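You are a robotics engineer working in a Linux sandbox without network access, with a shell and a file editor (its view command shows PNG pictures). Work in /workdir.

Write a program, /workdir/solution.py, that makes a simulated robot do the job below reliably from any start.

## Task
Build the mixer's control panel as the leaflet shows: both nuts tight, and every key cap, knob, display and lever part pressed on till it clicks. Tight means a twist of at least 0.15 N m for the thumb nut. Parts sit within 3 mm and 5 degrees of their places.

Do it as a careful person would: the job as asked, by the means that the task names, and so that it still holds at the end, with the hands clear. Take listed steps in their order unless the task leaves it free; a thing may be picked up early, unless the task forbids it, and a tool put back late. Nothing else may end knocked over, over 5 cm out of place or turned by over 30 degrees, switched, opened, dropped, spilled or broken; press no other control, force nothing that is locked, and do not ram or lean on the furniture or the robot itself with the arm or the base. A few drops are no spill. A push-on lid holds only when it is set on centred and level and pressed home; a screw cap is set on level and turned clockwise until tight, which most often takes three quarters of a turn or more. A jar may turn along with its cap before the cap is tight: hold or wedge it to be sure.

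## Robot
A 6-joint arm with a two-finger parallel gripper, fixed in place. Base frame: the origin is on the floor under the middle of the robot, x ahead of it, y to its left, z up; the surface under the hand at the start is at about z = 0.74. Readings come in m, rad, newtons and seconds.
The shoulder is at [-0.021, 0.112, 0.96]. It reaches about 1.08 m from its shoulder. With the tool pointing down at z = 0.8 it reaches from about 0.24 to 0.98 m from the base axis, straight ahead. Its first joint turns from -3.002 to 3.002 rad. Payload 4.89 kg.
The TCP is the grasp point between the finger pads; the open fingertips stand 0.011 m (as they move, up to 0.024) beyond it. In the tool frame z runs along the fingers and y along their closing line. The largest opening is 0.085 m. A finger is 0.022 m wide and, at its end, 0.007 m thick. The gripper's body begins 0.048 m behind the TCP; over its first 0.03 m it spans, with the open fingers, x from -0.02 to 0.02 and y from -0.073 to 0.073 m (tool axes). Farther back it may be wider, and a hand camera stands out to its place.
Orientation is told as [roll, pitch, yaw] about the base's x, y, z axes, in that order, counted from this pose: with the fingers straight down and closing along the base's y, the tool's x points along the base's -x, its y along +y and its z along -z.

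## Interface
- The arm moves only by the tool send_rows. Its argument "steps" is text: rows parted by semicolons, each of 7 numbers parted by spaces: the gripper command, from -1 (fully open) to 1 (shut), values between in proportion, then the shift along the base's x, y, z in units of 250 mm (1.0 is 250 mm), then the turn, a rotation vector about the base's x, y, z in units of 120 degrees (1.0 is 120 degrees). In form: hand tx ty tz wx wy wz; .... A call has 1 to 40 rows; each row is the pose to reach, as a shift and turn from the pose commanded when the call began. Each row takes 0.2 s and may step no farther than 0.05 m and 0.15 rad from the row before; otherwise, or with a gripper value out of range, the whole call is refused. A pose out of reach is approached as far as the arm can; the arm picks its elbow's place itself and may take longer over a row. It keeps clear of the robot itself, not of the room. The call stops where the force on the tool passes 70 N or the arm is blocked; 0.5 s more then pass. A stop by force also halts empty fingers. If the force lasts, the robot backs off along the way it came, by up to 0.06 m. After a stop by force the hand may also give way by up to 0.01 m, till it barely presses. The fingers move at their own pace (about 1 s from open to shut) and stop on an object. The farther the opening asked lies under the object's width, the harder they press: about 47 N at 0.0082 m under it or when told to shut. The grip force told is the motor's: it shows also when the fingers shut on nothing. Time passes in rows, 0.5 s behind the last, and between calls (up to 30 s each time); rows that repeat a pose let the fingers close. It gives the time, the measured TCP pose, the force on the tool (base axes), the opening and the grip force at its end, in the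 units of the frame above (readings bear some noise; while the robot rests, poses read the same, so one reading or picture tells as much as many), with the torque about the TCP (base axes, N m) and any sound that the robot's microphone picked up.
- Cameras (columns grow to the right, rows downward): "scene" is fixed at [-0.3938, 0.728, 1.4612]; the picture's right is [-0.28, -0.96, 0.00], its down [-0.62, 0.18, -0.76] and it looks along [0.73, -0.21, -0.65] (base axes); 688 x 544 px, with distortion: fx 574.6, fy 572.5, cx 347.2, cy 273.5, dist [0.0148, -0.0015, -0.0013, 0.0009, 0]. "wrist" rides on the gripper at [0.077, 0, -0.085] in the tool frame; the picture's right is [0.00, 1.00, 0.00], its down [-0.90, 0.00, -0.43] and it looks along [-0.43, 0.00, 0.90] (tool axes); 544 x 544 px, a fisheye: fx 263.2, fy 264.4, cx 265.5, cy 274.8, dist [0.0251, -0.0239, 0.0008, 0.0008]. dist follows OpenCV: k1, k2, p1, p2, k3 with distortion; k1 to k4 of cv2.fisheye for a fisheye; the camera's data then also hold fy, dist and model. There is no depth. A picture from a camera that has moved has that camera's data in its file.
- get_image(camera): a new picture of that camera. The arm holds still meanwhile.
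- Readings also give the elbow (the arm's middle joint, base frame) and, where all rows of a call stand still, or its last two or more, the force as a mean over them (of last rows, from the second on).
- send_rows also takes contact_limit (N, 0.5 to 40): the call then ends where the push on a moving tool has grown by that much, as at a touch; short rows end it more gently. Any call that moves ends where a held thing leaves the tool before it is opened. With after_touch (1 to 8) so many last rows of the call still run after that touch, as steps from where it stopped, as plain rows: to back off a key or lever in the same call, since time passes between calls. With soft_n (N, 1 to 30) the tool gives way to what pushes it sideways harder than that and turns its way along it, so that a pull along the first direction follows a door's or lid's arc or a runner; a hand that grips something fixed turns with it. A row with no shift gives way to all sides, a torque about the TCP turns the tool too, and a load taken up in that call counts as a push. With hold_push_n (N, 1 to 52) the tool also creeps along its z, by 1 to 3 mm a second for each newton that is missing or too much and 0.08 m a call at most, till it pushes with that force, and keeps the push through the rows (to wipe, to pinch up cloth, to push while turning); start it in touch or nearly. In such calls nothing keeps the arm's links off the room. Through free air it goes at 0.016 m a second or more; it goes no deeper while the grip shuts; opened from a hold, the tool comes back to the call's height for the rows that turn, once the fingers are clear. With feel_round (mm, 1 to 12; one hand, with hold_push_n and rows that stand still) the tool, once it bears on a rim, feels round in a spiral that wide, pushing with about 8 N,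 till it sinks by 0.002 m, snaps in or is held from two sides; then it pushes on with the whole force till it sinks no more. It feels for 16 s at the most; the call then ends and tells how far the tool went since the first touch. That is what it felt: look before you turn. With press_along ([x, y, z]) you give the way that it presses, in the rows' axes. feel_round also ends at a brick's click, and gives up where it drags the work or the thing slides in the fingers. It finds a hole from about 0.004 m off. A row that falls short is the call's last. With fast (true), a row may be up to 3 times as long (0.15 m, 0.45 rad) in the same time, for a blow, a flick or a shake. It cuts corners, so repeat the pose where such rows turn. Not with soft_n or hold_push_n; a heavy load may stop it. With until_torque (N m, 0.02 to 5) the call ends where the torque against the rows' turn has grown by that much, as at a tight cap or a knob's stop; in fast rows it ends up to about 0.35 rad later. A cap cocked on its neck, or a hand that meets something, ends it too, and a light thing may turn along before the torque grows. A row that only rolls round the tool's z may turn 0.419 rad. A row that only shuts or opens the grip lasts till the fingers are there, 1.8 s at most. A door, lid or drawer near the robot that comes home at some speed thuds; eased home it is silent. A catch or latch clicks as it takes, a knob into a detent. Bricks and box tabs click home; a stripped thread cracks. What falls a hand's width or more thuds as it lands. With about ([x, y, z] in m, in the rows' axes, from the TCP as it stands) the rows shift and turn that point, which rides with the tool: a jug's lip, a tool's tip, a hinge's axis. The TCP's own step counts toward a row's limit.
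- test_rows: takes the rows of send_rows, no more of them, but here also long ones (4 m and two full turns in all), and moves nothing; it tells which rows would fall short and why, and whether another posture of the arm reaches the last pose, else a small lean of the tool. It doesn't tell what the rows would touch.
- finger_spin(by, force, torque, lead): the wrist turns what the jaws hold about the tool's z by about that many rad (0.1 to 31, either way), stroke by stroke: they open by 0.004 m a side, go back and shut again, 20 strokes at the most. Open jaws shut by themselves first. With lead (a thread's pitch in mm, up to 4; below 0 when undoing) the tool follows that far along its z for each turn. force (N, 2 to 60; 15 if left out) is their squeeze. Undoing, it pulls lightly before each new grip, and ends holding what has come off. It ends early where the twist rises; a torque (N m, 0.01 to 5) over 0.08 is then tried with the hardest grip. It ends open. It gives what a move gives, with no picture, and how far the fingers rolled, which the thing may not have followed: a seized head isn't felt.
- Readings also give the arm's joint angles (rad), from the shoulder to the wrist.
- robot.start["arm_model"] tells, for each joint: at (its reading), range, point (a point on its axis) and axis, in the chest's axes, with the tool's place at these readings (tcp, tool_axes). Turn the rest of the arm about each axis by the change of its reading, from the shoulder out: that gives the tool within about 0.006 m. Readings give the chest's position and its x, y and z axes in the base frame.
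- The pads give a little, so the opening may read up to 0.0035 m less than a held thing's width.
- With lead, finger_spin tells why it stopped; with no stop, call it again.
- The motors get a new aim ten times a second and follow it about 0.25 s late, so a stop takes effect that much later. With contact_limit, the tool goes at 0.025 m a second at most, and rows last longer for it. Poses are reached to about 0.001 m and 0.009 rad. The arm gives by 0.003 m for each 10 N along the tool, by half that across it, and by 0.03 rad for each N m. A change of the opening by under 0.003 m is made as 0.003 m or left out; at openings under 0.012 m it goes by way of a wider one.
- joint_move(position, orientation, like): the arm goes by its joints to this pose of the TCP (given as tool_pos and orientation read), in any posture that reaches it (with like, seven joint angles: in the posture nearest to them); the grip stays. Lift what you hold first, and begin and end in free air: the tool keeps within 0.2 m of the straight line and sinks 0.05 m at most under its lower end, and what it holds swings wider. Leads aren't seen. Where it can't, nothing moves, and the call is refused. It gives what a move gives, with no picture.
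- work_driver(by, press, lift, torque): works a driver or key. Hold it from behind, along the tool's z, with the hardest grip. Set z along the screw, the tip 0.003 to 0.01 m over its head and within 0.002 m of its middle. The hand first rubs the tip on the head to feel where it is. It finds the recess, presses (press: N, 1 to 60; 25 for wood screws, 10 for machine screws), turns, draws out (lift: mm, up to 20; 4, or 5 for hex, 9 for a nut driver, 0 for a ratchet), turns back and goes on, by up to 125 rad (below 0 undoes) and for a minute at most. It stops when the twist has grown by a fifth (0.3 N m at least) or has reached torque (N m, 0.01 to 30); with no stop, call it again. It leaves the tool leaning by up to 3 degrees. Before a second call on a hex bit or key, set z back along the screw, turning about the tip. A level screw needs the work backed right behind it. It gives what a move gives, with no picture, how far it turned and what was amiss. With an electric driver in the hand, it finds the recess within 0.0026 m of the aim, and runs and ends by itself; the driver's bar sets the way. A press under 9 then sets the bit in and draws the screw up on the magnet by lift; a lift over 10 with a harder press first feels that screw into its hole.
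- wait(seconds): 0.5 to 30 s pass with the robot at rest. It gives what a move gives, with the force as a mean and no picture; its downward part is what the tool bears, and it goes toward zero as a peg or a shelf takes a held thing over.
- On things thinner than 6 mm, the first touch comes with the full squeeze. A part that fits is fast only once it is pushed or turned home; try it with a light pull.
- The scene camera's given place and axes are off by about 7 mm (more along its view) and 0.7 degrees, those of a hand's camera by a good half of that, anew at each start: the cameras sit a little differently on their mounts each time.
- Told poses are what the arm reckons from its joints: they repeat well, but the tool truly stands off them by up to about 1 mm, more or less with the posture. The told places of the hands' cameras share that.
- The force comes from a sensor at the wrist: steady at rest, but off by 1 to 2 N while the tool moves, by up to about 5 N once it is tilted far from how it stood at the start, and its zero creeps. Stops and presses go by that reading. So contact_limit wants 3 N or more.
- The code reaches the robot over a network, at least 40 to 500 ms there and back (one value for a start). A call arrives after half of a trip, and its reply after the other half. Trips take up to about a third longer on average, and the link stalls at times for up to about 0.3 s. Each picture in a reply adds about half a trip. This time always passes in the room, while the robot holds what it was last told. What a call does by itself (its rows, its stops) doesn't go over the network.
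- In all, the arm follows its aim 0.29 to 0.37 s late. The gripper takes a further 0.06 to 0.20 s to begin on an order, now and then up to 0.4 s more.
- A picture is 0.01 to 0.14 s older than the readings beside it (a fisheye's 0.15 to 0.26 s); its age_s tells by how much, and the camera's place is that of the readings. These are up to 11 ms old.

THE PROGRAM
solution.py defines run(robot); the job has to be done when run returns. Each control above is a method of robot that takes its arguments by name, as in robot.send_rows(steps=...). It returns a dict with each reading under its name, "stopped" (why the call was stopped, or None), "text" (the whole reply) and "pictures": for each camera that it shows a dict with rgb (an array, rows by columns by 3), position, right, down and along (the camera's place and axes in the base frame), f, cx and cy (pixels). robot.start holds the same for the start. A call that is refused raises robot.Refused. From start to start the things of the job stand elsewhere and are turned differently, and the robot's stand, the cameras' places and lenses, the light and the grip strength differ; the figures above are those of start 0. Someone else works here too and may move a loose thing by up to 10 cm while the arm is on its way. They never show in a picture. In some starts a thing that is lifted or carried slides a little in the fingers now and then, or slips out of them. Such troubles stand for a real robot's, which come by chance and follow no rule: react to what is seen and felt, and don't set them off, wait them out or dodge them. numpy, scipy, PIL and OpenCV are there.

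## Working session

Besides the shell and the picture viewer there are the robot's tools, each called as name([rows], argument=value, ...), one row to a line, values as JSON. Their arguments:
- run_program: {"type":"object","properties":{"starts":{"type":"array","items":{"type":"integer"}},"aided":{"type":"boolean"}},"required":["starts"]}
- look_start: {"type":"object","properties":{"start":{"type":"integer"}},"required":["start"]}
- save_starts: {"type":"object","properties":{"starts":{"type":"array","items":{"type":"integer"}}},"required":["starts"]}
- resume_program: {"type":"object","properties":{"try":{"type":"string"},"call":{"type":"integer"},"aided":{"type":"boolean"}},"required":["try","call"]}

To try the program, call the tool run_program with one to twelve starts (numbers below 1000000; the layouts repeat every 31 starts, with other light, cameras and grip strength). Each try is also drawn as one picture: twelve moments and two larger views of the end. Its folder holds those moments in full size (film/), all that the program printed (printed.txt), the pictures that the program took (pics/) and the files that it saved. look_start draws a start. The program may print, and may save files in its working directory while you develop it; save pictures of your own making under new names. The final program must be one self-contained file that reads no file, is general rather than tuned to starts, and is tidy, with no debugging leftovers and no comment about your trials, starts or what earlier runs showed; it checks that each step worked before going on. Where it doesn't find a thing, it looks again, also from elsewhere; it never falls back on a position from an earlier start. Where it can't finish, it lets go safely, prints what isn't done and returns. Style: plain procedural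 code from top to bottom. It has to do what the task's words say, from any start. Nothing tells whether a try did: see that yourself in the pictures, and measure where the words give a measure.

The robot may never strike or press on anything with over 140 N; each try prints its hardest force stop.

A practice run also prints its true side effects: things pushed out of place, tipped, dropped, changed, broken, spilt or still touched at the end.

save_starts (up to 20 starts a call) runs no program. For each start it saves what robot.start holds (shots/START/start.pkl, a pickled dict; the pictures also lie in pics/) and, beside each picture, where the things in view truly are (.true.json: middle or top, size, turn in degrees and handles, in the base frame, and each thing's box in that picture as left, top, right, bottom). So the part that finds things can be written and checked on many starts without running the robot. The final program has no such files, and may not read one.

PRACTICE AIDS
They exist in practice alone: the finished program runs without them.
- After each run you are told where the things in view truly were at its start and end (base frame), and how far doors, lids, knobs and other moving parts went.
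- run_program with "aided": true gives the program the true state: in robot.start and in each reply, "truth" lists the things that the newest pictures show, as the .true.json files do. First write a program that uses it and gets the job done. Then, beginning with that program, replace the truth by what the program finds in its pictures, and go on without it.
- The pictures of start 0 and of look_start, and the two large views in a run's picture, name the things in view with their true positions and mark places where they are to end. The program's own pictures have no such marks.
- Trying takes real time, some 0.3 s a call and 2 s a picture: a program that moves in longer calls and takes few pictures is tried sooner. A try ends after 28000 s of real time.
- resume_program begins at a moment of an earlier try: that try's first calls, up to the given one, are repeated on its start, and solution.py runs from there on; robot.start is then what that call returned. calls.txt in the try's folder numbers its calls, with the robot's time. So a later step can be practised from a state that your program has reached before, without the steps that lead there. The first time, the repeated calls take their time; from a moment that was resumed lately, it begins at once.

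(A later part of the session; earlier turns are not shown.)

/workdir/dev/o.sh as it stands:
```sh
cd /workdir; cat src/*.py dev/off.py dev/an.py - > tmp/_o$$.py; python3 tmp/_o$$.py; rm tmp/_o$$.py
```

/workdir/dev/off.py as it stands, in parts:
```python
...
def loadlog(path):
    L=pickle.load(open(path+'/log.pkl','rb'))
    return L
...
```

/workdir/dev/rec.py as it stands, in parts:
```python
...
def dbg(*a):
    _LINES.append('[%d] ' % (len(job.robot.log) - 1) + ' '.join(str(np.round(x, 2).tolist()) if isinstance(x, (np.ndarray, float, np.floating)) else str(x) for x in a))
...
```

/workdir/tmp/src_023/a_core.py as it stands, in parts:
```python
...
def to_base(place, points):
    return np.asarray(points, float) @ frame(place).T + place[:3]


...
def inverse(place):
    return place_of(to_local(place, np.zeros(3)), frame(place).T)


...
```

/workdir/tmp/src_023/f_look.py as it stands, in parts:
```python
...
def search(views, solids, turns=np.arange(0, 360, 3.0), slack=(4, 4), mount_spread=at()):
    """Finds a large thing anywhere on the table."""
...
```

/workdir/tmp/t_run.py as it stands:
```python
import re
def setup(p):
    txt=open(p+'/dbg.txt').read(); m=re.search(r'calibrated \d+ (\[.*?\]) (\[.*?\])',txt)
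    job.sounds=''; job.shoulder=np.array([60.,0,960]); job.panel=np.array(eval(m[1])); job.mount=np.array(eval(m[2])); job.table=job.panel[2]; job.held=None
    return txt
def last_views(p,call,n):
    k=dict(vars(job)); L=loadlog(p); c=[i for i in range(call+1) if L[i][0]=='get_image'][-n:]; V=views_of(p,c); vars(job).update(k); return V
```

run_program(starts=[46,239,219,252,249,230,223,213,205,253,241,229])

```text
start 46: the program ran to its end; ended at 362 s after 185 calls; force stops 0; side effects: none; picture: runs/026_start46/film.png
truly, at the start (base frame, m): panel chassis middle [0.437, 0.612, 0.764], turned -45.0 degrees; face plate middle [0.203, 0.976, 0.756], turned -47.0 degrees; thumb nut middle [0.454, 0.784, 0.748], turned -9.0 degrees; thumb nut middle [0.659, 0.526, 0.748], turned 115.0 degrees; red key cap middle [0.181, 0.594, 0.747], turned 47.0 degrees; red key cap middle [0.107, 0.836, 0.747], turned -152.0 degrees; red key cap middle [0.341, 0.825, 0.747], turned -137.0 degrees; red key cap middle [0.378, 0.484, 0.747], turned -27.0 degrees; green key cap middle [0.668, 0.623, 0.747], turned -54.0 degrees; green key cap middle [0.722, 0.484, 0.747], turned -140.0 degrees; green key cap middle [0.479, 0.737, 0.747], turned -84.0 degrees; green key cap middle [0.718, 0.343, 0.747], turned -157.0 degrees; white key cap middle [0.461, 0.365, 0.747], turned 125.0 degrees; yellow key cap middle [0.755, 0.412, 0.747], turned -18.0 degrees; blue key cap middle [0.578, 0.465, 0.747], turned -99.0 degrees; audio knob middle [0.277, 0.557, 0.749], turned -164.0 degrees
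truly, at the end (base frame, m): panel chassis middle [0.276, 0.889, 0.764], turned -32.0 degrees; face plate middle [0.203, 0.975, 0.803], turned -46.0 degrees; thumb nut middle [0.473, 0.841, 0.748], turned -23.0 degrees; thumb nut middle [0.659, 0.526, 0.748], turned 115.0 degrees; red key cap middle [0.107, 0.836, 0.747], turned -152.0 degrees; red key cap middle [0.378, 0.484, 0.747], turned -27.0 degrees; green key cap middle [0.668, 0.623, 0.747], turned -54.0 degrees; green key cap middle [0.722, 0.484, 0.747], turned -140.0 degrees; green key cap middle [0.497, 0.802, 0.747], turned -135.0 degrees; green key cap middle [0.718, 0.343, 0.747], turned -157.0 degrees; white key cap middle [0.461, 0.365, 0.747], turned 125.0 degrees; yellow key cap middle [0.755, 0.412, 0.747], turned -18.0 degrees; blue key cap middle [0.578, 0.465, 0.747], turned -99.0 degrees; audio knob middle [0.277, 0.557, 0.749], turned -164.0 degrees; audio knob middle [0.266, 0.61, 0.749], turned -174.0 degrees; panel display middle [0.413, 0.408, 0.747], turned 48.0 degrees
Stopped because a move fell short: out of reach. Not fitted: face plate, nut, nut, red, red, red, red, green, green, green, green, blue, white, yellow, knob, knob, display, stem, grip.
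calls 186 real s 706 in calls 509

start 239: the program ran to its end; ended at 1330 s after 493 calls; force stops 0; side effects: none; picture: runs/026_start239/film.png
truly, at the start (base frame, m): panel chassis middle [0.501, 0.588, 0.764], turned -138.0 degrees; face plate middle [0.181, 0.934, 0.756], turned 60.0 degrees; thumb nut middle [0.484, 0.79, 0.748], turned 53.0 degrees; thumb nut middle [0.31, 0.525, 0.748], turned -87.0 degrees; red key cap middle [0.308, 0.709, 0.747], turned -36.0 degrees; red key cap middle [0.319, 0.773, 0.747], turned 125.0 degrees; red key cap middle [0.252, 0.68, 0.747], turned -86.0 degrees; red key cap middle [0.132, 0.704, 0.747], turned 157.0 degrees; green key cap middle [0.735, 0.5, 0.747], turned 0.0 degrees; green key cap middle [0.726, 0.574, 0.747], turned -141.0 degrees; green key cap middle [0.615, 0.742, 0.747], turned -49.0 degrees; green key cap middle [0.732, 0.411, 0.747], turned 111.0 degrees; white key cap middle [0.834, 0.349, 0.747], turned 30.0 degrees; yellow key cap middle [0.505, 0.396, 0.747], turned 171.0 degrees; blue key cap middle [0.687, 0.602, 0.747], turned -92.0 degrees; audio knob middle [0.337, 0.491, 0.749], turned -141.0 degrees
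truly, at the end (base frame, m): panel chassis middle [0.501, 0.588, 0.764], turned -138.0 degrees; face plate middle [0.501, 0.588, 0.789], turned -138.0 degrees; thumb nut middle [0.459, 0.473, 0.784], turned 21.0 degrees; thumb nut middle [0.62, 0.617, 0.784], turned -39.0 degrees; red key cap middle [0.524, 0.62, 0.785], turned -48.0 degrees; red key cap middle [0.504, 0.601, 0.785], turned 131.0 degrees; red key cap middle [0.566, 0.657, 0.785], turned -138.0 degrees; red key cap middle [0.545, 0.638, 0.785], turned 132.0 degrees; green key cap middle [0.516, 0.671, 0.785], turned 42.0 degrees; green key cap middle [0.495, 0.653, 0.785], turned -138.0 degrees; green key cap middle [0.474, 0.634, 0.785], turned -138.0 degrees; green key cap middle [0.537, 0.69, 0.785], turned 131.0 degrees; white key cap middle [0.447, 0.609, 0.785], turned 42.0 degrees; yellow key cap middle [0.424, 0.589, 0.785], turned 131.0 degrees; blue key cap middle [0.465, 0.566, 0.785], turned -48.0 degrees; audio knob middle [0.507, 0.532, 0.786], turned -163.0 degrees
calls 494 real s 2087 in calls 1937

start 219: the program ran to its end; ended at 1349 s after 447 calls; force stops 0; side effects: none; picture: runs/026_start219/film.png
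truly, at the start (base frame, m): panel chassis middle [0.567, 0.543, 0.764], turned -45.0 degrees; face plate middle [0.392, 0.918, 0.756], turned -41.0 degrees; thumb nut middle [0.728, 0.588, 0.748], turned -118.0 degrees; thumb nut middle [0.47, 0.371, 0.748], turned -158.0 degrees; red key cap middle [0.338, 0.6, 0.747], turned -170.0 degrees; red key cap middle [0.173, 0.776, 0.747], turned 84.0 degrees; red key cap middle [0.344, 0.688, 0.747], turned 78.0 degrees; red key cap middle [0.399, 0.477, 0.747], turned -87.0 degrees; green key cap middle [0.889, 0.318, 0.747], turned -28.0 degrees; green key cap middle [0.48, 0.464, 0.747], turned 87.0 degrees; green key cap middle [0.824, 0.41, 0.747], turned -52.0 degrees; green key cap middle [0.668, 0.379, 0.747], turned 155.0 degrees; white key cap middle [0.664, 0.646, 0.747], turned -132.0 degrees; yellow key cap middle [0.708, 0.15, 0.747], turned 23.0 degrees; blue key cap middle [0.721, 0.431, 0.747], turned 3.0 degrees; audio knob middle [0.531, 0.332, 0.749], turned 149.0 degrees
truly, at the end (base frame, m): panel chassis middle [0.567, 0.543, 0.764], turned -45.0 degrees; face plate middle [0.567, 0.543, 0.789], turned -45.0 degrees; thumb nut middle [0.684, 0.508, 0.784], turned 148.0 degrees; thumb nut middle [0.531, 0.66, 0.784], turned 98.0 degrees; red key cap middle [0.514, 0.585, 0.785], turned 45.0 degrees; red key cap middle [0.553, 0.545, 0.785], turned -45.0 degrees; red key cap middle [0.533, 0.565, 0.785], turned -46.0 degrees; red key cap middle [0.494, 0.604, 0.785], turned 135.0 degrees; green key cap middle [0.522, 0.514, 0.785], turned -135.0 degrees; green key cap middle [0.463, 0.573, 0.785], turned -45.0 degrees; green key cap middle [0.502, 0.534, 0.785], turned -135.0 degrees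; green key cap middle [0.483, 0.553, 0.785], turned 135.0 degrees; white key cap middle [0.548, 0.488, 0.785], turned 136.0 degrees; yellow key cap middle [0.57, 0.467, 0.785], turned -45.0 degrees; blue key cap middle [0.59, 0.508, 0.785], turned -45.0 degrees; audio knob middle [0.622, 0.553, 0.786], turned 73.0 degrees
calls 448 real s 2206 in calls 2065

start 252: the program ran to its end; ended at 1164 s after 450 calls; force stops 0; side effects: none; picture: runs/026_start252/film.png
truly, at the start (base frame, m): panel chassis middle [0.389, 0.573, 0.764], turned -45.0 degrees; face plate middle [0.217, 0.871, 0.756], turned -40.0 degrees; thumb nut middle [0.471, 0.725, 0.748], turned -51.0 degrees; thumb nut middle [0.64, 0.434, 0.748], turned -136.0 degrees; red key cap middle [0.106, 0.67, 0.747], turned -137.0 degrees; red key cap middle [0.121, 0.76, 0.747], turned -160.0 degrees; red key cap middle [0.177, 0.704, 0.747], turned 173.0 degrees; red key cap middle [0.187, 0.612, 0.747], turned -63.0 degrees; green key cap middle [0.482, 0.289, 0.747], turned 119.0 degrees; green key cap middle [0.522, 0.427, 0.747], turned 120.0 degrees; green key cap middle [0.428, 0.346, 0.747], turned -37.0 degrees; green key cap middle [0.268, 0.53, 0.747], turned -59.0 degrees; white key cap middle [0.236, 0.476, 0.747], turned -11.0 degrees; yellow key cap middle [0.575, 0.237, 0.747], turned 65.0 degrees; blue key cap middle [0.528, 0.643, 0.747], turned -121.0 degrees; audio knob middle [0.348, 0.419, 0.749], turned 68.0 degrees
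truly, at the end (base frame, m): panel chassis middle [0.389, 0.573, 0.764], turned -45.0 degrees; face plate middle [0.389, 0.573, 0.789], turned -45.0 degrees; thumb nut middle [0.506, 0.538, 0.784], turned -173.0 degrees; thumb nut middle [0.353, 0.69, 0.784], turned -45.0 degrees; red key cap middle [0.335, 0.614, 0.785], turned -45.0 degrees; red key cap middle [0.375, 0.575, 0.785], turned -135.0 degrees; red key cap middle [0.355, 0.595, 0.785], turned -135.0 degrees; red key cap middle [0.316, 0.634, 0.785], turned -44.0 degrees; green key cap middle [0.304, 0.583, 0.785], turned -135.0 degrees; green key cap middle [0.344, 0.544, 0.785], turned 136.0 degrees; green key cap middle [0.285, 0.603, 0.785], turned 45.0 degrees; green key cap middle [0.324, 0.563, 0.785], turned 45.0 degrees; white key cap middle [0.37, 0.518, 0.785], turned 45.0 degrees; yellow key cap middle [0.391, 0.496, 0.785], turned 136.0 degrees; blue key cap middle [0.412, 0.538, 0.785], turned -45.0 degrees; audio knob middle [0.444, 0.583, 0.786], turned 149.0 degrees
calls 451 real s 1845 in calls 1714

start 249: the program ran to its end; ended at 1383 s after 455 calls; force stops 0; side effects: none; picture: runs/026_start249/film.png
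truly, at the start (base frame, m): panel chassis middle [0.414, 0.626, 0.764], turned -45.0 degrees; face plate middle [0.177, 0.926, 0.756], turned -37.0 degrees; thumb nut middle [0.495, 0.334, 0.748], turned -24.0 degrees; thumb nut middle [0.672, 0.356, 0.748], turned -73.0 degrees; red key cap middle [0.184, 0.598, 0.747], turned 148.0 degrees; red key cap middle [0.22, 0.714, 0.747], turned -18.0 degrees; red key cap middle [0.162, 0.648, 0.747], turned 110.0 degrees; red key cap middle [0.253, 0.605, 0.747], turned -43.0 degrees; green key cap middle [0.621, 0.541, 0.747], turned 177.0 degrees; green key cap middle [0.579, 0.346, 0.747], turned -80.0 degrees; green key cap middle [0.838, 0.488, 0.747], turned -169.0 degrees; green key cap middle [0.442, 0.768, 0.747], turned -23.0 degrees; white key cap middle [0.647, 0.585, 0.747], turned 146.0 degrees; yellow key cap middle [0.747, 0.387, 0.747], turned 2.0 degrees; blue key cap middle [0.728, 0.451, 0.747], turned -119.0 degrees; audio knob middle [0.41, 0.424, 0.749], turned 4.0 degrees
truly, at the end (base frame, m): panel chassis middle [0.414, 0.625, 0.764], turned -45.0 degrees; face plate middle [0.414, 0.625, 0.789], turned -45.0 degrees; thumb nut middle [0.379, 0.743, 0.784], turned -160.0 degrees; thumb nut middle [0.531, 0.589, 0.784], turned -166.0 degrees; red key cap middle [0.342, 0.687, 0.785], turned -135.0 degrees; red key cap middle [0.401, 0.628, 0.785], turned 45.0 degrees; red key cap middle [0.381, 0.648, 0.785], turned 135.0 degrees; red key cap middle [0.361, 0.667, 0.785], turned 45.0 degrees; green key cap middle [0.33, 0.636, 0.785], turned -135.0 degrees; green key cap middle [0.31, 0.656, 0.785], turned 45.0 degrees; green key cap middle [0.37, 0.597, 0.785], turned -45.0 degrees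; green key cap middle [0.35, 0.617, 0.785], turned 45.0 degrees; white key cap middle [0.396, 0.57, 0.785], turned -136.0 degrees; yellow key cap middle [0.417, 0.549, 0.785], turned 135.0 degrees; blue key cap middle [0.437, 0.591, 0.785], turned -45.0 degrees; audio knob middle [0.469, 0.635, 0.786], turned 95.0 degrees
calls 456 real s 2105 in calls 1974

start 230: the program ran to its end; ended at 1228 s after 486 calls; force stops 0; side effects: none; picture: runs/026_start230/film.png
truly, at the start (base frame, m): panel chassis middle [0.484, 0.618, 0.764], turned -48.0 degrees; face plate middle [0.255, 0.954, 0.756], turned -119.0 degrees; thumb nut middle [0.489, 0.416, 0.748], turned 63.0 degrees; thumb nut middle [0.457, 0.45, 0.748], turned -34.0 degrees; red key cap middle [0.073, 0.848, 0.747], turned -17.0 degrees; red key cap middle [0.328, 0.586, 0.747], turned -145.0 degrees; red key cap middle [0.352, 0.754, 0.747], turned -155.0 degrees; red key cap middle [0.52, 0.774, 0.747], turned -2.0 degrees; green key cap middle [0.608, 0.36, 0.747], turned 37.0 degrees; green key cap middle [0.549, 0.314, 0.747], turned 32.0 degrees; green key cap middle [0.662, 0.641, 0.747], turned 87.0 degrees; green key cap middle [0.616, 0.427, 0.747], turned 40.0 degrees; white key cap middle [0.29, 0.537, 0.747], turned 169.0 degrees; yellow key cap middle [0.785, 0.238, 0.747], turned 0.0 degrees; blue key cap middle [0.716, 0.192, 0.747], turned -42.0 degrees; audio knob middle [0.38, 0.556, 0.749], turned -9.0 degrees
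truly, at the end (base frame, m): panel chassis middle [0.488, 0.62, 0.764], turned -46.0 degrees; face plate middle [0.489, 0.621, 0.789], turned -46.0 degrees; thumb nut middle [0.454, 0.738, 0.784], turned 142.0 degrees; thumb nut middle [0.605, 0.584, 0.784], turned 180.0 degrees; red key cap middle [0.455, 0.643, 0.785], turned 44.0 degrees; red key cap middle [0.416, 0.683, 0.785], turned -46.0 degrees; red key cap middle [0.436, 0.663, 0.785], turned -136.0 degrees; red key cap middle [0.475, 0.623, 0.785], turned 44.0 degrees; green key cap middle [0.404, 0.632, 0.785], turned 134.0 degrees; green key cap middle [0.385, 0.652, 0.785], turned 134.0 degrees; green key cap middle [0.444, 0.592, 0.785], turned 135.0 degrees; green key cap middle [0.424, 0.612, 0.785], turned 134.0 degrees; white key cap middle [0.469, 0.565, 0.785], turned 44.0 degrees; yellow key cap middle [0.49, 0.544, 0.785], turned -46.0 degrees; blue key cap middle [0.511, 0.585, 0.785], turned -136.0 degrees; audio knob middle [0.544, 0.63, 0.786], turned -114.0 degrees
calls 487 real s 1963 in calls 1827

start 223: the program ran to its end; ended at 1397 s after 504 calls; force stops 0; side effects: none; picture: runs/026_start223/film.png
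truly, at the start (base frame, m): panel chassis middle [0.53, 0.502, 0.764], turned -45.0 degrees; face plate middle [0.322, 0.864, 0.756], turned -44.0 degrees; thumb nut middle [0.386, 0.356, 0.748], turned -100.0 degrees; thumb nut middle [0.666, 0.362, 0.748], turned -167.0 degrees; red key cap middle [0.331, 0.592, 0.747], turned 138.0 degrees; red key cap middle [0.42, 0.646, 0.747], turned 88.0 degrees; red key cap middle [0.418, 0.418, 0.747], turned -50.0 degrees; red key cap middle [0.588, 0.627, 0.747], turned 130.0 degrees; green key cap middle [0.682, 0.593, 0.747], turned 48.0 degrees; green key cap middle [0.62, 0.327, 0.747], turned 141.0 degrees; green key cap middle [0.91, 0.318, 0.747], turned 15.0 degrees; green key cap middle [0.536, 0.282, 0.747], turned 6.0 degrees; white key cap middle [0.501, 0.31, 0.747], turned -13.0 degrees; yellow key cap middle [0.696, 0.421, 0.747], turned -22.0 degrees; blue key cap middle [0.377, 0.442, 0.747], turned -101.0 degrees; audio knob middle [0.539, 0.668, 0.749], turned 33.0 degrees
truly, at the end (base frame, m): panel chassis middle [0.53, 0.502, 0.764], turned -45.0 degrees; face plate middle [0.531, 0.503, 0.789], turned -45.0 degrees; thumb nut middle [0.495, 0.62, 0.784], turned 145.0 degrees; thumb nut middle [0.648, 0.467, 0.784], turned 138.0 degrees; red key cap middle [0.477, 0.544, 0.785], turned 45.0 degrees; red key cap middle [0.497, 0.524, 0.785], turned -45.0 degrees; red key cap middle [0.457, 0.564, 0.785], turned -135.0 degrees; red key cap middle [0.517, 0.504, 0.785], turned 45.0 degrees; green key cap middle [0.466, 0.493, 0.785], turned -45.0 degrees; green key cap middle [0.446, 0.513, 0.785], turned 135.0 degrees; green key cap middle [0.486, 0.473, 0.785], turned -45.0 degrees;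 green key cap middle [0.426, 0.532, 0.785], turned 135.0 degrees; white key cap middle [0.512, 0.447, 0.785], turned -135.0 degrees; yellow key cap middle [0.534, 0.426, 0.785], turned -45.0 degrees; blue key cap middle [0.554, 0.468, 0.785], turned 135.0 degrees; audio knob middle [0.586, 0.512, 0.786], turned -70.0 degrees
calls 505 real s 2171 in calls 2037

start 213: the program ran to its end; ended at 1638 s after 589 calls; force stops 0; side effects: none; picture: runs/026_start213/film.png
truly, at the start (base frame, m): panel chassis middle [0.584, 0.623, 0.764], turned -42.0 degrees; face plate middle [0.369, 0.854, 0.756], turned -45.0 degrees; thumb nut middle [0.652, 0.332, 0.748], turned 96.0 degrees; thumb nut middle [0.594, 0.44, 0.748], turned -112.0 degrees; red key cap middle [0.212, 0.805, 0.747], turned 14.0 degrees; red key cap middle [0.373, 0.606, 0.747], turned -175.0 degrees; red key cap middle [0.615, 0.803, 0.747], turned 74.0 degrees; red key cap middle [0.205, 0.73, 0.747], turned 121.0 degrees; green key cap middle [0.851, 0.588, 0.747], turned 166.0 degrees; green key cap middle [0.809, 0.476, 0.747], turned -75.0 degrees; green key cap middle [0.766, 0.515, 0.747], turned -42.0 degrees; green key cap middle [0.72, 0.253, 0.747], turned 150.0 degrees; white key cap middle [0.532, 0.465, 0.747], turned 119.0 degrees; yellow key cap middle [0.978, 0.509, 0.747], turned 73.0 degrees; blue key cap middle [0.776, 0.569, 0.747], turned 16.0 degrees; audio knob middle [0.385, 0.655, 0.749], turned -30.0 degrees
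truly, at the end (base frame, m): panel chassis middle [0.585, 0.623, 0.764], turned -42.0 degrees; face plate middle [0.585, 0.623, 0.789], turned -42.0 degrees; thumb nut middle [0.704, 0.594, 0.784], turned 45.0 degrees; thumb nut middle [0.544, 0.739, 0.784], turned 159.0 degrees; red key cap middle [0.551, 0.643, 0.785], turned -132.0 degrees; red key cap middle [0.509, 0.681, 0.785], turned 48.0 degrees; red key cap middle [0.572, 0.625, 0.785], turned -42.0 degrees; red key cap middle [0.53, 0.662, 0.785], turned -41.0 degrees; green key cap middle [0.542, 0.592, 0.785], turned 48.0 degrees; green key cap middle [0.521, 0.611, 0.785], turned -132.0 degrees; green key cap middle [0.501, 0.629, 0.785], turned -132.0 degrees; green key cap middle [0.48, 0.648, 0.785], turned 48.0 degrees; white key cap middle [0.57, 0.567, 0.785], turned 48.0 degrees; yellow key cap middle [0.592, 0.547, 0.785], turned -42.0 degrees; blue key cap middle [0.61, 0.59, 0.785], turned -42.0 degrees; audio knob middle [0.64, 0.636, 0.786], turned -133.0 degrees
calls 590 real s 2406 in calls 2243

start 205: the program ran to its end; ended at 1319 s after 468 calls; force stops 0; side effects: none; picture: runs/026_start205/film.png
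truly, at the start (base frame, m): panel chassis middle [0.501, 0.43, 0.764], turned -52.0 degrees; face plate middle [0.322, 0.743, 0.756], turned -46.0 degrees; thumb nut middle [0.641, 0.507, 0.748], turned 152.0 degrees; thumb nut middle [0.619, 0.271, 0.748], turned -100.0 degrees; red key cap middle [0.107, 0.621, 0.747], turned 62.0 degrees; red key cap middle [0.195, 0.626, 0.747], turned -20.0 degrees; red key cap middle [0.114, 0.705, 0.747], turned -39.0 degrees; red key cap middle [0.2, 0.69, 0.747], turned -120.0 degrees; green key cap middle [0.739, 0.368, 0.747], turned 172.0 degrees; green key cap middle [0.787, 0.389, 0.747], turned -136.0 degrees; green key cap middle [0.568, 0.221, 0.747], turned -130.0 degrees; green key cap middle [0.7, 0.086, 0.747], turned 33.0 degrees; white key cap middle [0.597, 0.164, 0.747], turned -130.0 degrees; yellow key cap middle [0.934, 0.456, 0.747], turned -131.0 degrees; blue key cap middle [0.469, 0.285, 0.747], turned -169.0 degrees; audio knob middle [0.4, 0.353, 0.749], turned -96.0 degrees
truly, at the end (base frame, m): panel chassis middle [0.501, 0.431, 0.764], turned -52.0 degrees; face plate middle [0.502, 0.431, 0.789], turned -52.0 degrees; thumb nut middle [0.613, 0.381, 0.784], turned 47.0 degrees; thumb nut middle [0.48, 0.551, 0.784], turned 0.0 degrees; red key cap middle [0.453, 0.478, 0.785], turned 128.0 degrees; red key cap middle [0.436, 0.5, 0.785], turned 38.0 degrees; red key cap middle [0.488, 0.434, 0.785], turned -142.0 degrees; red key cap middle [0.471, 0.456, 0.785], turned 128.0 degrees; green key cap middle [0.436, 0.429, 0.785], turned -52.0 degrees; green key cap middle [0.453, 0.407, 0.785], turned 129.0 degrees; green key cap middle [0.401, 0.473, 0.785], turned -52.0 degrees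; green key cap middle [0.419, 0.451, 0.785], turned 128.0 degrees; white key cap middle [0.476, 0.378, 0.785], turned -142.0 degrees; yellow key cap middle [0.495, 0.354, 0.785], turned 128.0 degrees; blue key cap middle [0.52, 0.393, 0.785], turned 128.0 degrees; audio knob middle [0.557, 0.434, 0.786], turned 172.0 degrees
calls 469 real s 2212 in calls 2092

start 253: the program ran to its end; ended at 1325 s after 487 calls; force stops 0; side effects: none; picture: runs/026_start253/film.png
truly, at the start (base frame, m): panel chassis middle [0.33, 0.562, 0.764], turned 50.0 degrees; face plate middle [0.179, 0.872, 0.756], turned -62.0 degrees; thumb nut middle [0.783, 0.517, 0.748], turned -7.0 degrees; thumb nut middle [0.449, 0.47, 0.748], turned 165.0 degrees; red key cap middle [0.105, 0.643, 0.747], turned 123.0 degrees; red key cap middle [0.016, 0.69, 0.747], turned 92.0 degrees; red key cap middle [0.129, 0.712, 0.747], turned -156.0 degrees; red key cap middle [0.008, 0.757, 0.747], turned 89.0 degrees; green key cap middle [0.61, 0.327, 0.747], turned 61.0 degrees; green key cap middle [0.523, 0.637, 0.747], turned 111.0 degrees; green key cap middle [0.517, 0.572, 0.747], turned -51.0 degrees; green key cap middle [0.642, 0.274, 0.747], turned 48.0 degrees; white key cap middle [0.413, 0.285, 0.747], turned -11.0 degrees; yellow key cap middle [0.556, 0.515, 0.747], turned 69.0 degrees; blue key cap middle [0.547, 0.426, 0.747], turned 175.0 degrees; audio knob middle [0.4, 0.424, 0.749], turned 163.0 degrees
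truly, at the end (base frame, m): panel chassis middle [0.33, 0.562, 0.764], turned 50.0 degrees; face plate middle [0.331, 0.562, 0.789], turned 50.0 degrees; thumb nut middle [0.216, 0.516, 0.784], turned 3.0 degrees; thumb nut middle [0.355, 0.682, 0.784], turned 156.0 degrees; red key cap middle [0.275, 0.484, 0.785], turned 50.0 degrees; red key cap middle [0.293, 0.505, 0.785], turned 49.0 degrees; red key cap middle [0.311, 0.527, 0.785], turned 140.0 degrees; red key cap middle [0.329, 0.548, 0.785], turned 50.0 degrees; green key cap middle [0.308, 0.456, 0.785], turned 50.0 degrees; green key cap middle [0.362, 0.52, 0.785], turned 140.0 degrees; green key cap middle [0.344, 0.498, 0.785], turned -40.0 degrees; green key cap middle [0.326, 0.477, 0.785], turned 50.0 degrees; white key cap middle [0.386, 0.548, 0.785], turned -40.0 degrees; yellow key cap middle [0.405, 0.571, 0.785], turned 51.0 degrees; blue key cap middle [0.362, 0.588, 0.785], turned 140.0 degrees; audio knob middle [0.315, 0.616, 0.786], turned 167.0 degrees
calls 488 real s 2161 in calls 2025

start 241: the program ran to its end; ended at 1306 s after 465 calls; force stops 0; side effects: none; picture: runs/026_start241/film.png
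truly, at the start (base frame, m): panel chassis middle [0.531, 0.529, 0.764], turned -42.0 degrees; face plate middle [0.28, 0.841, 0.756], turned -58.0 degrees; thumb nut middle [0.422, 0.418, 0.748], turned -141.0 degrees; thumb nut middle [0.692, 0.381, 0.748], turned 162.0 degrees; red key cap middle [0.151, 0.758, 0.747], turned -127.0 degrees; red key cap middle [0.227, 0.65, 0.747], turned 149.0 degrees; red key cap middle [0.355, 0.601, 0.747], turned 130.0 degrees; red key cap middle [0.103, 0.814, 0.747], turned -71.0 degrees; green key cap middle [0.691, 0.122, 0.747], turned -164.0 degrees; green key cap middle [0.657, 0.581, 0.747], turned -44.0 degrees; green key cap middle [0.5, 0.342, 0.747], turned -28.0 degrees; green key cap middle [0.594, 0.7, 0.747], turned 164.0 degrees; white key cap middle [0.59, 0.329, 0.747], turned 85.0 degrees; yellow key cap middle [0.586, 0.272, 0.747], turned -31.0 degrees; blue key cap middle [0.496, 0.396, 0.747], turned 151.0 degrees; audio knob middle [0.383, 0.631, 0.749], turned -91.0 degrees
truly, at the end (base frame, m): panel chassis middle [0.531, 0.529, 0.764], turned -42.0 degrees; face plate middle [0.531, 0.529, 0.789], turned -42.0 degrees; thumb nut middle [0.49, 0.645, 0.784], turned 118.0 degrees; thumb nut middle [0.65, 0.5, 0.784], turned 68.0 degrees; red key cap middle [0.476, 0.568, 0.785], turned 138.0 degrees; red key cap middle [0.497, 0.55, 0.785], turned 47.0 degrees; red key cap middle [0.455, 0.587, 0.785], turned -42.0 degrees; red key cap middle [0.517, 0.531, 0.785], turned 138.0 degrees; green key cap middle [0.446, 0.536, 0.785], turned 138.0 degrees; green key cap middle [0.467, 0.517, 0.785], turned -133.0 degrees; green key cap middle [0.426, 0.555, 0.785], turned -132.0 degrees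; green key cap middle [0.488, 0.498, 0.785], turned 48.0 degrees; white key cap middle [0.515, 0.473, 0.785], turned 48.0 degrees; yellow key cap middle [0.537, 0.453, 0.785], turned -132.0 degrees; blue key cap middle [0.556, 0.496, 0.785], turned 48.0 degrees; audio knob middle [0.585, 0.542, 0.786], turned 109.0 degrees
calls 466 real s 1963 in calls 1833

start 229: the program ran to its end; ended at 1267 s after 479 calls; force stops 0; side effects: none; picture: runs/026_start229/film.png
truly, at the start (base frame, m): panel chassis middle [0.553, 0.541, 0.764], turned -133.0 degrees; face plate middle [0.248, 0.868, 0.756], turned -47.0 degrees; thumb nut middle [0.559, 0.764, 0.748], turned 174.0 degrees; thumb nut middle [0.622, 0.305, 0.748], turned -85.0 degrees; red key cap middle [0.295, 0.545, 0.747], turned 38.0 degrees; red key cap middle [0.151, 0.71, 0.747], turned -35.0 degrees; red key cap middle [0.11, 0.813, 0.747], turned -103.0 degrees; red key cap middle [0.333, 0.618, 0.747], turned 26.0 degrees; green key cap middle [0.76, 0.329, 0.747], turned 7.0 degrees; green key cap middle [0.803, 0.441, 0.747], turned -162.0 degrees; green key cap middle [0.551, 0.288, 0.747], turned 55.0 degrees; green key cap middle [0.871, 0.459, 0.747], turned -140.0 degrees; white key cap middle [0.35, 0.704, 0.747], turned 7.0 degrees; yellow key cap middle [0.776, 0.518, 0.747], turned -31.0 degrees; blue key cap middle [0.797, 0.373, 0.747], turned 105.0 degrees; audio knob middle [0.442, 0.894, 0.749], turned 103.0 degrees
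truly, at the end (base frame, m): panel chassis middle [0.553, 0.54, 0.764], turned -134.0 degrees; face plate middle [0.553, 0.54, 0.789], turned -134.0 degrees; thumb nut middle [0.521, 0.422, 0.784], turned -24.0 degrees; thumb nut middle [0.669, 0.579, 0.784], turned 146.0 degrees; red key cap middle [0.613, 0.615, 0.785], turned 46.0 degrees; red key cap middle [0.574, 0.574, 0.785], turned -43.0 degrees; red key cap middle [0.555, 0.554, 0.785], turned -134.0 degrees; red key cap middle [0.593, 0.594, 0.785], turned 47.0 degrees; green key cap middle [0.561, 0.625, 0.785], turned 46.0 degrees; green key cap middle [0.542, 0.604, 0.785], turned -134.0 degrees; green key cap middle [0.581, 0.645, 0.785], turned 46.0 degrees; green key cap middle [0.523, 0.584, 0.785], turned -133.0 degrees; white key cap middle [0.497, 0.557, 0.785], turned -44.0 degrees; yellow key cap middle [0.477, 0.535, 0.785], turned -43.0 degrees; blue key cap middle [0.519, 0.516, 0.785], turned 136.0 degrees; audio knob middle [0.541, 0.461, 0.786], turned 77.0 degrees
calls 480 real s 1983 in calls 1849
```

```bash
cd /workdir; cut -c1-200 runs/026_start46/dbg.txt | head -70
```

```text
[14] search [0.92, 436.76, 611.51, 742.06, -45.23] [0.48, 430.41, 607.46, 743.93, 134.51]
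[14] search [0.91, 508.4, 693.61, 742.06, -44.95] [0.32, 331.69, 545.17, 742.06, -66.26]
[14] search [0.99, 577.4, 774.89, 742.06, -42.91] [0.56, 508.56, 911.83, 742.06, -64.46]
[14] search [0.81, 202.91, 974.78, 742.06, -46.42] [0.63, 208.94, 968.58, 742.06, 133.47]
[14] survey [436.76, 611.51, 742.06, -45.23, -0.0, 0.0] [2.58, -1.19, -7.65, -0.31, 0.18, 0.3] red378,482 green666,623 green721,484 blue577,464 stem588,672 green665,604 nut658,527 yellow754,411 displa
[26] calibrated 13 [437.39, 611.81, 739.35, -45.26, -0.0, 0.0] [3.19, -1.88, -4.91, -0.35, 0.07, 0.32] 0.94
[28] follow [0.37, 0.47, -0.09] 0.83
[32] follow [0.0, -0.3, 0.06] 0.89
[34] follow [0.89, -0.23, -0.06] 0.89
[38] took plate [-0.22, 0.16, 0.08, -0.05, 0.2, -0.0] 8.8
[40] plate in hand [-44.79, 124.07, -29.73, -80.7, 2.23, -21.34] 0.54
[42] follow [0.3, 0.38, -0.01] 0.8
[44] plate in hand [-36.05, 124.95, -42.32, -84.18, 4.99, -18.43] 0.96
[47] lowered [-0.28, -0.48, 16.08, 0.02, -0.31, 0.27] [-0.1, 1.1, -1.7] [-0.39, -0.24, -0.04]
[48] plate in hand [-33.98, 125.2, -44.2, -85.1, 5.65, -17.74] 0.97
[48] plate on chassis [-0.2, 1.67, 48.67, -0.93, 0.06, 0.33]
[50] plate in hand [-36.46, 123.74, -47.21, -84.23, 7.03, -17.83] 0.97
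[55] lowered [0.45, -0.98, 15.84, 0.3, 0.05, -0.05] [-0.1, 1.4, -1.9] [-0.42, -0.25, -0.05]
[56] plate in hand [-36.89, 123.57, -47.67, -83.87, 7.0, -16.86] 0.96
[56] plate on chassis [1.17, -1.29, 48.1, 0.58, 0.13, 1.06]
[58] plate in hand [-38.83, 122.16, -50.93, -83.21, 8.46, -16.89] 0.97
[63] lowered [1.06, -0.41, 15.44, -0.01, 0.02, 0.21] [0.0, 0.7, -1.3] [-0.4, -0.23, 0.03]
[64] plate in hand [-39.68, 121.77, -51.5, -82.7, 8.53, -16.29] 0.97
[64] plate on chassis [1.09, -0.23, 48.07, 0.45, 0.01, 0.72]
[66] plate in hand [-41.45, 120.19, -54.7, -82.09, 10.03, -16.43] 0.97
[71] lowered [-0.37, -0.54, 16.23, -0.25, 0.01, 0.13] [-0.3, 1.6, -0.7] [-0.51, -0.19, -0.01]
[72] plate in hand [-42.76, 119.73, -55.1, -81.48, 10.09, -16.23] 0.96
[72] plate on chassis [0.15, -1.29, 48.71, 0.32, 0.11, 0.33]
[74] plate in hand [-44.22, 118.12, -58.39, -80.96, 11.59, -16.33] 0.96
[79] lowered [1.19, -1.03, 15.07, 0.36, -0.24, -0.08] [0.2, 1.0, -1.5] [-0.46, -0.24, 0.07]
[80] plate in hand [-43.77, 118.09, -59.15, -80.81, 11.55, -14.55] 0.97
[80] plate on chassis [1.63, -0.29, 47.4, 0.35, 0.03, 1.55]
[82] plate in hand [-45.96, 115.69, -63.19, -79.94, 13.46, -14.79] 0.96
[87] lowered [-0.78, 0.44, 16.5, 0.05, -0.08, -0.25] [-0.2, 1.8, -1.8] [-0.48, -0.24, 0.01]
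[88] plate in hand [-46.01, 115.73, -63.36, -79.79, 13.35, -14.24] 0.97
[88] plate on chassis [-0.79, -0.4, 48.82, 0.12, 0.16, 0.45]
[90] plate in hand [-47.78, 113.55, -66.97, -79.1, 15.06, -14.42] 0.98
[95] lowered [0.67, 0.69, 16.49, 0.42, -0.02, -0.26] [0.3, 0.9, -1.2] [-0.37, -0.15, 0.06]
[96] plate in hand [-48.37, 113.4, -67.16, -78.73, 14.91, -13.95] 0.97
[96] plate on chassis [0.21, -0.54, 48.58, 0.7, 0.19, 0.49]
[98] plate in hand [-50.05, 110.91, -71.15, -78.01, 16.8, -14.15] 0.97
[102] lowered [-0.48, -0.74, 16.13, -0.38, -0.25, 0.02] [0.0, 1.7, -1.0] [-0.46, -0.14, 0.06]
[103] plate in hand [-50.79, 110.4, -71.62, -77.53, 16.91, -13.77] 0.97
[103] plate on chassis [0.23, -0.9, 48.61, 0.03, 0.15, 0.28]
[105] plate in hand [-51.62, 108.8, -74.19, -77.21, 18.13, -13.9] 0.96
[110] lowered [-1.73, -0.64, 16.6, -0.21, 0.07, -0.26] [0.4, 1.5, -0.4] [-0.46, -0.13, 0.08]
[111] plate in hand [-51.81, 108.62, -74.75, -76.91, 18.15, -13.23] 0.96
[111] plate on chassis [-0.68, -1.18, 48.35, -0.07, 0.34, 0.75]
[113] plate in hand [-52.89, 105.9, -78.98, -76.34, 20.16, -13.19] 0.96
[117] lowered [-0.16, 1.97, 16.36, -0.05, 0.05, -0.22] [0.4, 1.4, -0.7] [-0.42, -0.14, 0.12]
[118] plate in hand [-53.76, 105.75, -78.66, -75.9, 19.9, -13.12] 0.96
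[118] plate on chassis [-1.36, 0.52, 48.95, 0.34, 0.06, 0.22]
[120] plate in hand [-54.3, 103.71, -81.61, -75.64, 21.38, -13.23] 0.96
[125] lowered [0.6, -1.94, 16.03, 0.07, -0.2, -0.12] [0.7, 1.1, -0.6] [-0.4, -0.1, 0.14]
[126] plate in hand [-54.04, 103.67, -82.54, -75.39, 21.39, -12.09] 0.93
[126] plate on chassis [1.64, -0.88, 48.1, 0.11, 0.11, 0.99]
[128] plate in hand [-54.91, 100.97, -85.75, -74.95, 23.15, -12.3] 0.97
[133] lowered [2.14, -0.3, 16.06, -0.16, -0.0, -0.14] [0.6, 1.5, 0.0] [-0.42, -0.07, 0.18]
[134] plate in hand [-54.83, 100.96, -86.23, -74.77, 23.07, -11.74] 0.95
[134] plate on chassis [1.62, 1.86, 48.33, -0.11, 0.08, 0.57]
[134] TROUBLE the face plate doesn't go over the studs
[137] plate in hand [-68.18, 88.33, -93.66, -69.86, 27.89, -17.96] 0.96
[138] TROUBLE a move fell short: out of reach
[141] plate in hand [-82.25, 72.81, -97.12, -62.61, 31.8, -22.49] 0.96
[142] TROUBLE a move fell short: out of reach
[145] plate in hand [-94.69, 57.32, -98.01, -55.69, 34.07, -28.33] 0.96
[146] TROUBLE a move fell short: out of reach
[149] plate in hand [-105.89, 39.96, -97.46, -48.19, 35.78, -34.12] 0.95
[150] TROUBLE a move fell short: out of reach
[153] plate in hand [-115.42, 23.36, -94.82, -41.11, 36.28, -40.48] 0.97
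```

View /workdir/runs/026_start46/film.png

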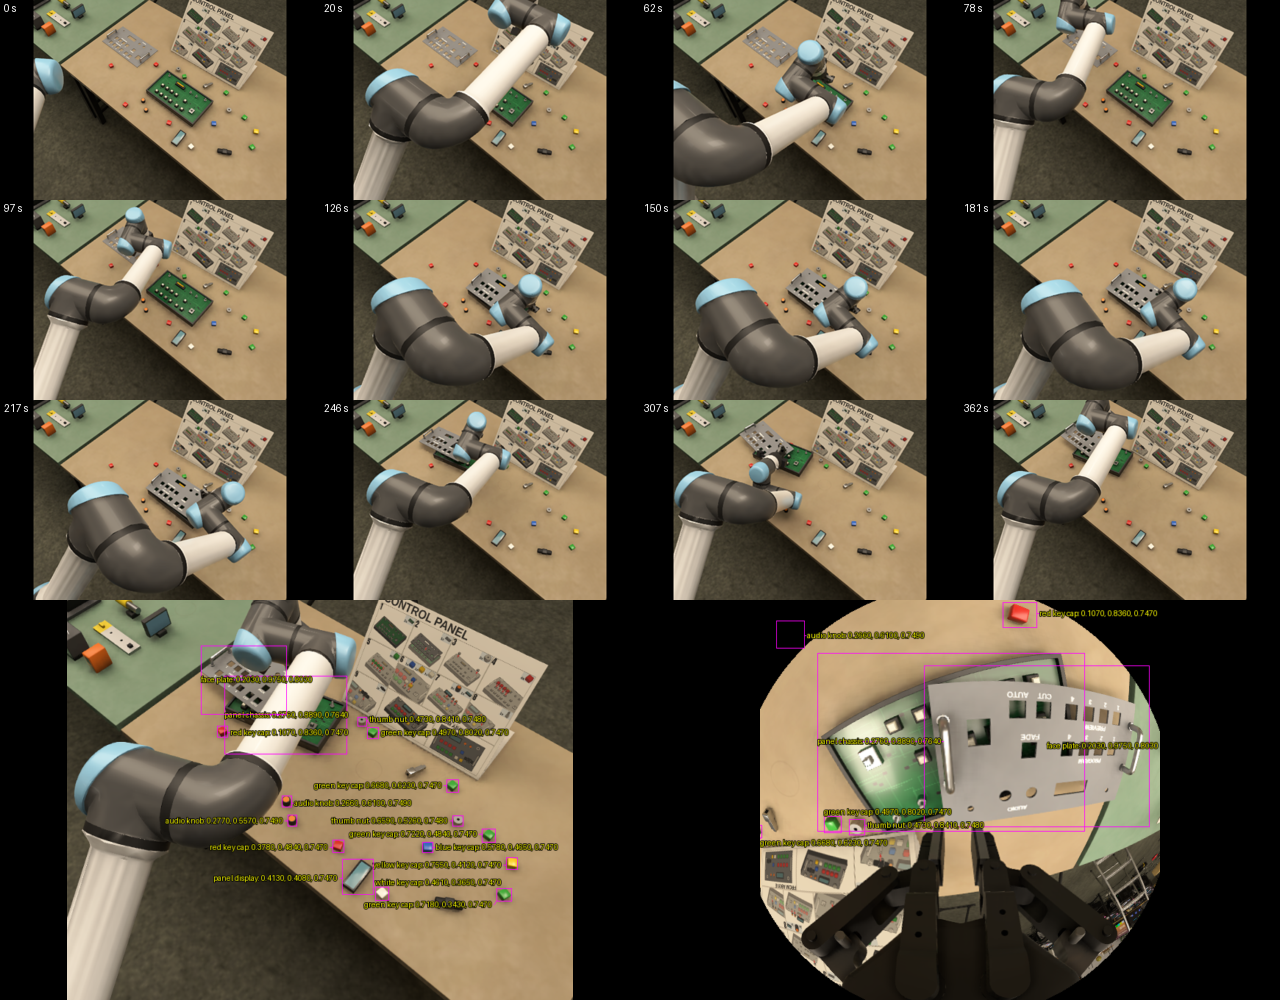

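```bash
cd /workdir; (cat tmp/t_run.py; cat <<'E'
import glob
p='runs/026_start46'; L=loadlog(p)
for i in range(35,46):
    n,k,r=L[i]
    if n!='get_image': print(i,r['time'],len(k['steps'].split(';')),np.round(np.array(r['tool_pos'])*1000),r['grip_width'],r['finger_force'],r['wrist_force'],r['moment'],r.get('heard'))
ims=[last_views(p,i,1)[0].image for i in (34,40,44)]
cv2.imwrite('tmp/a.png',np.hstack([im[100:500,50:480] for im in ims])[...,::-1])
for d in sorted(glob.glob('runs/02[1-6]*')):
    out=[]
    for l in open(d+'/dbg.txt'):
        m=re.search(r'plate in hand (\[.*?\]) (\S+)',l)
        if m:
            h=inverse(np.array(eval(m[1]))); tips=to_base(h,[0,0,-24]); out.append('%s %s %.2f'%(np.round(np.abs(tips)).astype(int).tolist(),np.round([abs(h[3])-90,h[4],h[5]]).astype(int).tolist(),float(m[2])))
    if out and (d[5:8]>'021' or len(out)>3): print(d[5:8],d[14:],len(out),*out[:2], sep=' | ')
E
) | dev/o.sh
```

```text
35 91.6 5 [302. 888. 824.] 0.0303 0.0 [-0.5, 0.9, 0.1] [-0.14, -0.04, -0.02] None
36 92.7 2 [302. 888. 800.] 0.0303 0.1 [-1.1, 0.6, 0.4] [-0.1, -0.14, -0.04] None
37 94.7 6 [302. 888. 775.] 0.0303 0.1 [-0.5, 1.1, 0.6] [-0.17, -0.06, -0.03] None
38 97.1 3 [302. 888. 775.] 0.0088 37.5 [-1.3, 1.1, 1.2] [-0.19, -0.01, -0.05] None
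39 98.8 5 [302. 888. 835.] 0.0105 38.1 [-0.7, 0.9, -3.3] [-0.37, -0.44, -0.05] None
41 109.7 21 [474. 592. 849.] 0.0109 37.6 [-0.7, 2.3, -2.6] [-0.53, -0.34, -0.23] None
43 112.7 9 [538. 527. 828.] 0.0095 37.3 [-1.3, 1.1, -0.9] [-0.32, -0.18, 0.03] None
45 119.6 2 [538. 526. 827.] 0.0095 37.6 [-0.5, 1.4, -2.0] [-0.5, -0.33, -0.05] None
021 | 26 | 5 | [130, 19, 13] [0, 24, 0] 0.50 | [130, 19, 13] [0, 24, 0] 0.50
021 | 29 | 18 | [130, 16, 7] [-1, 0, 1] 0.97 | [130, 16, 7] [-1, 0, 1] 0.98
022 | 33 | 3 | [130, 17, 9] [-1, 12, 2] 0.94 | [130, 17, 10] [-3, 8, 4] 0.94
022 | 38 | 3 | [130, 14, 7] [0, 0, -1] 0.99 | [130, 14, 7] [1, 0, -1] 0.97
022 | 48 | 3 | [130, 15, 9] [-1, 0, 1] 0.96 | [130, 16, 9] [-4, -2, 4] 0.95
022 | 51 | 3 | [130, 15, 8] [0, 0, 1] 0.96 | [130, 15, 8] [-1, 0, 1] 0.95
022 | 60 | 3 | [130, 15, 8] [1, 0, -1] 0.96 | [129, 15, 8] [2, 3, -2] 1.00
022 | 61 | 3 | [130, 14, 9] [-1, 0, 1] 0.96 | [130, 14, 8] [-1, 0, 1] 0.97
022 | 73 | 3 | [130, 11, 12] [0, -24, 1] 1.00 | [130, 11, 12] [-1, -24, 2] 1.00
022 | 74 | 3 | [130, 15, 7] [0, 0, 1] 0.94 | [130, 15, 7] [-1, 0, 1] 0.94
022 | 80 | 3 | [130, 18, 11] [-4, 12, 5] 0.96 | [129, 18, 11] [-5, 11, 6] 0.96
022 | 87 | 3 | [129, 18, 11] [-4, -12, 5] 1.00 | [129, 18, 11] [-8, -10, 7] 0.98
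022 | 88 | 3 | [130, 15, 7] [-1, 0, 1] 0.96 | [130, 15, 8] [-1, 0, 2] 0.96
026 | 205 | 3 | [130, 14, 9] [-1, 0, 1] 0.97 | [130, 14, 9] [-1, 0, 1] 0.98
026 | 213 | 3 | [130, 15, 7] [-1, 0, 1] 0.93 | [130, 15, 7] [-1, 0, 1] 0.94
026 | 219 | 3 | [130, 17, 10] [-2, 12, 3] 0.95 | [130, 17, 10] [-2, 12, 3] 0.96
026 | 223 | 3 | [130, 15, 9] [-1, 0, 1] 0.96 | [130, 15, 9] [-1, 0, 2] 0.97
026 | 229 | 3 | [130, 15, 8] [-1, 0, 1] 0.95 | [130, 16, 8] [-2, 0, 2] 0.95
026 | 230 | 3 | [130, 15, 8] [-1, 0, 2] 0.96 | [130, 15, 9] [-2, -1, 3] 0.96
026 | 239 | 3 | [130, 16, 7] [-1, 0, 1] 0.95 | [130, 16, 7] [-2, 2, 2] 0.99
026 | 241 | 3 | [130, 15, 9] [-1, 0, 1] 0.94 | [130, 15, 9] [-1, 0, 2] 0.95
026 | 249 | 3 | [130, 14, 9] [-1, 0, 1] 0.94 | [130, 14, 9] [-1, 0, 1] 0.95
026 | 252 | 3 | [130, 15, 9] [-1, 0, 1] 0.95 | [130, 15, 9] [-1, 0, 2] 0.97
026 | 253 | 3 | [130, 15, 8] [-1, 0, 1] 0.98 | [130, 14, 8] [-1, 0, 2] 0.95
026 | 46 | 34 | [130, 21, 9] [-9, 21, 6] 0.54 | [129, 18, 14] [-6, 18, 7] 0.96[ WARN:0@0.553] global loadsave.cpp:1063 imwrite_ Unsupported depth image for selected encoder is fallbacked to CV_8U.
```

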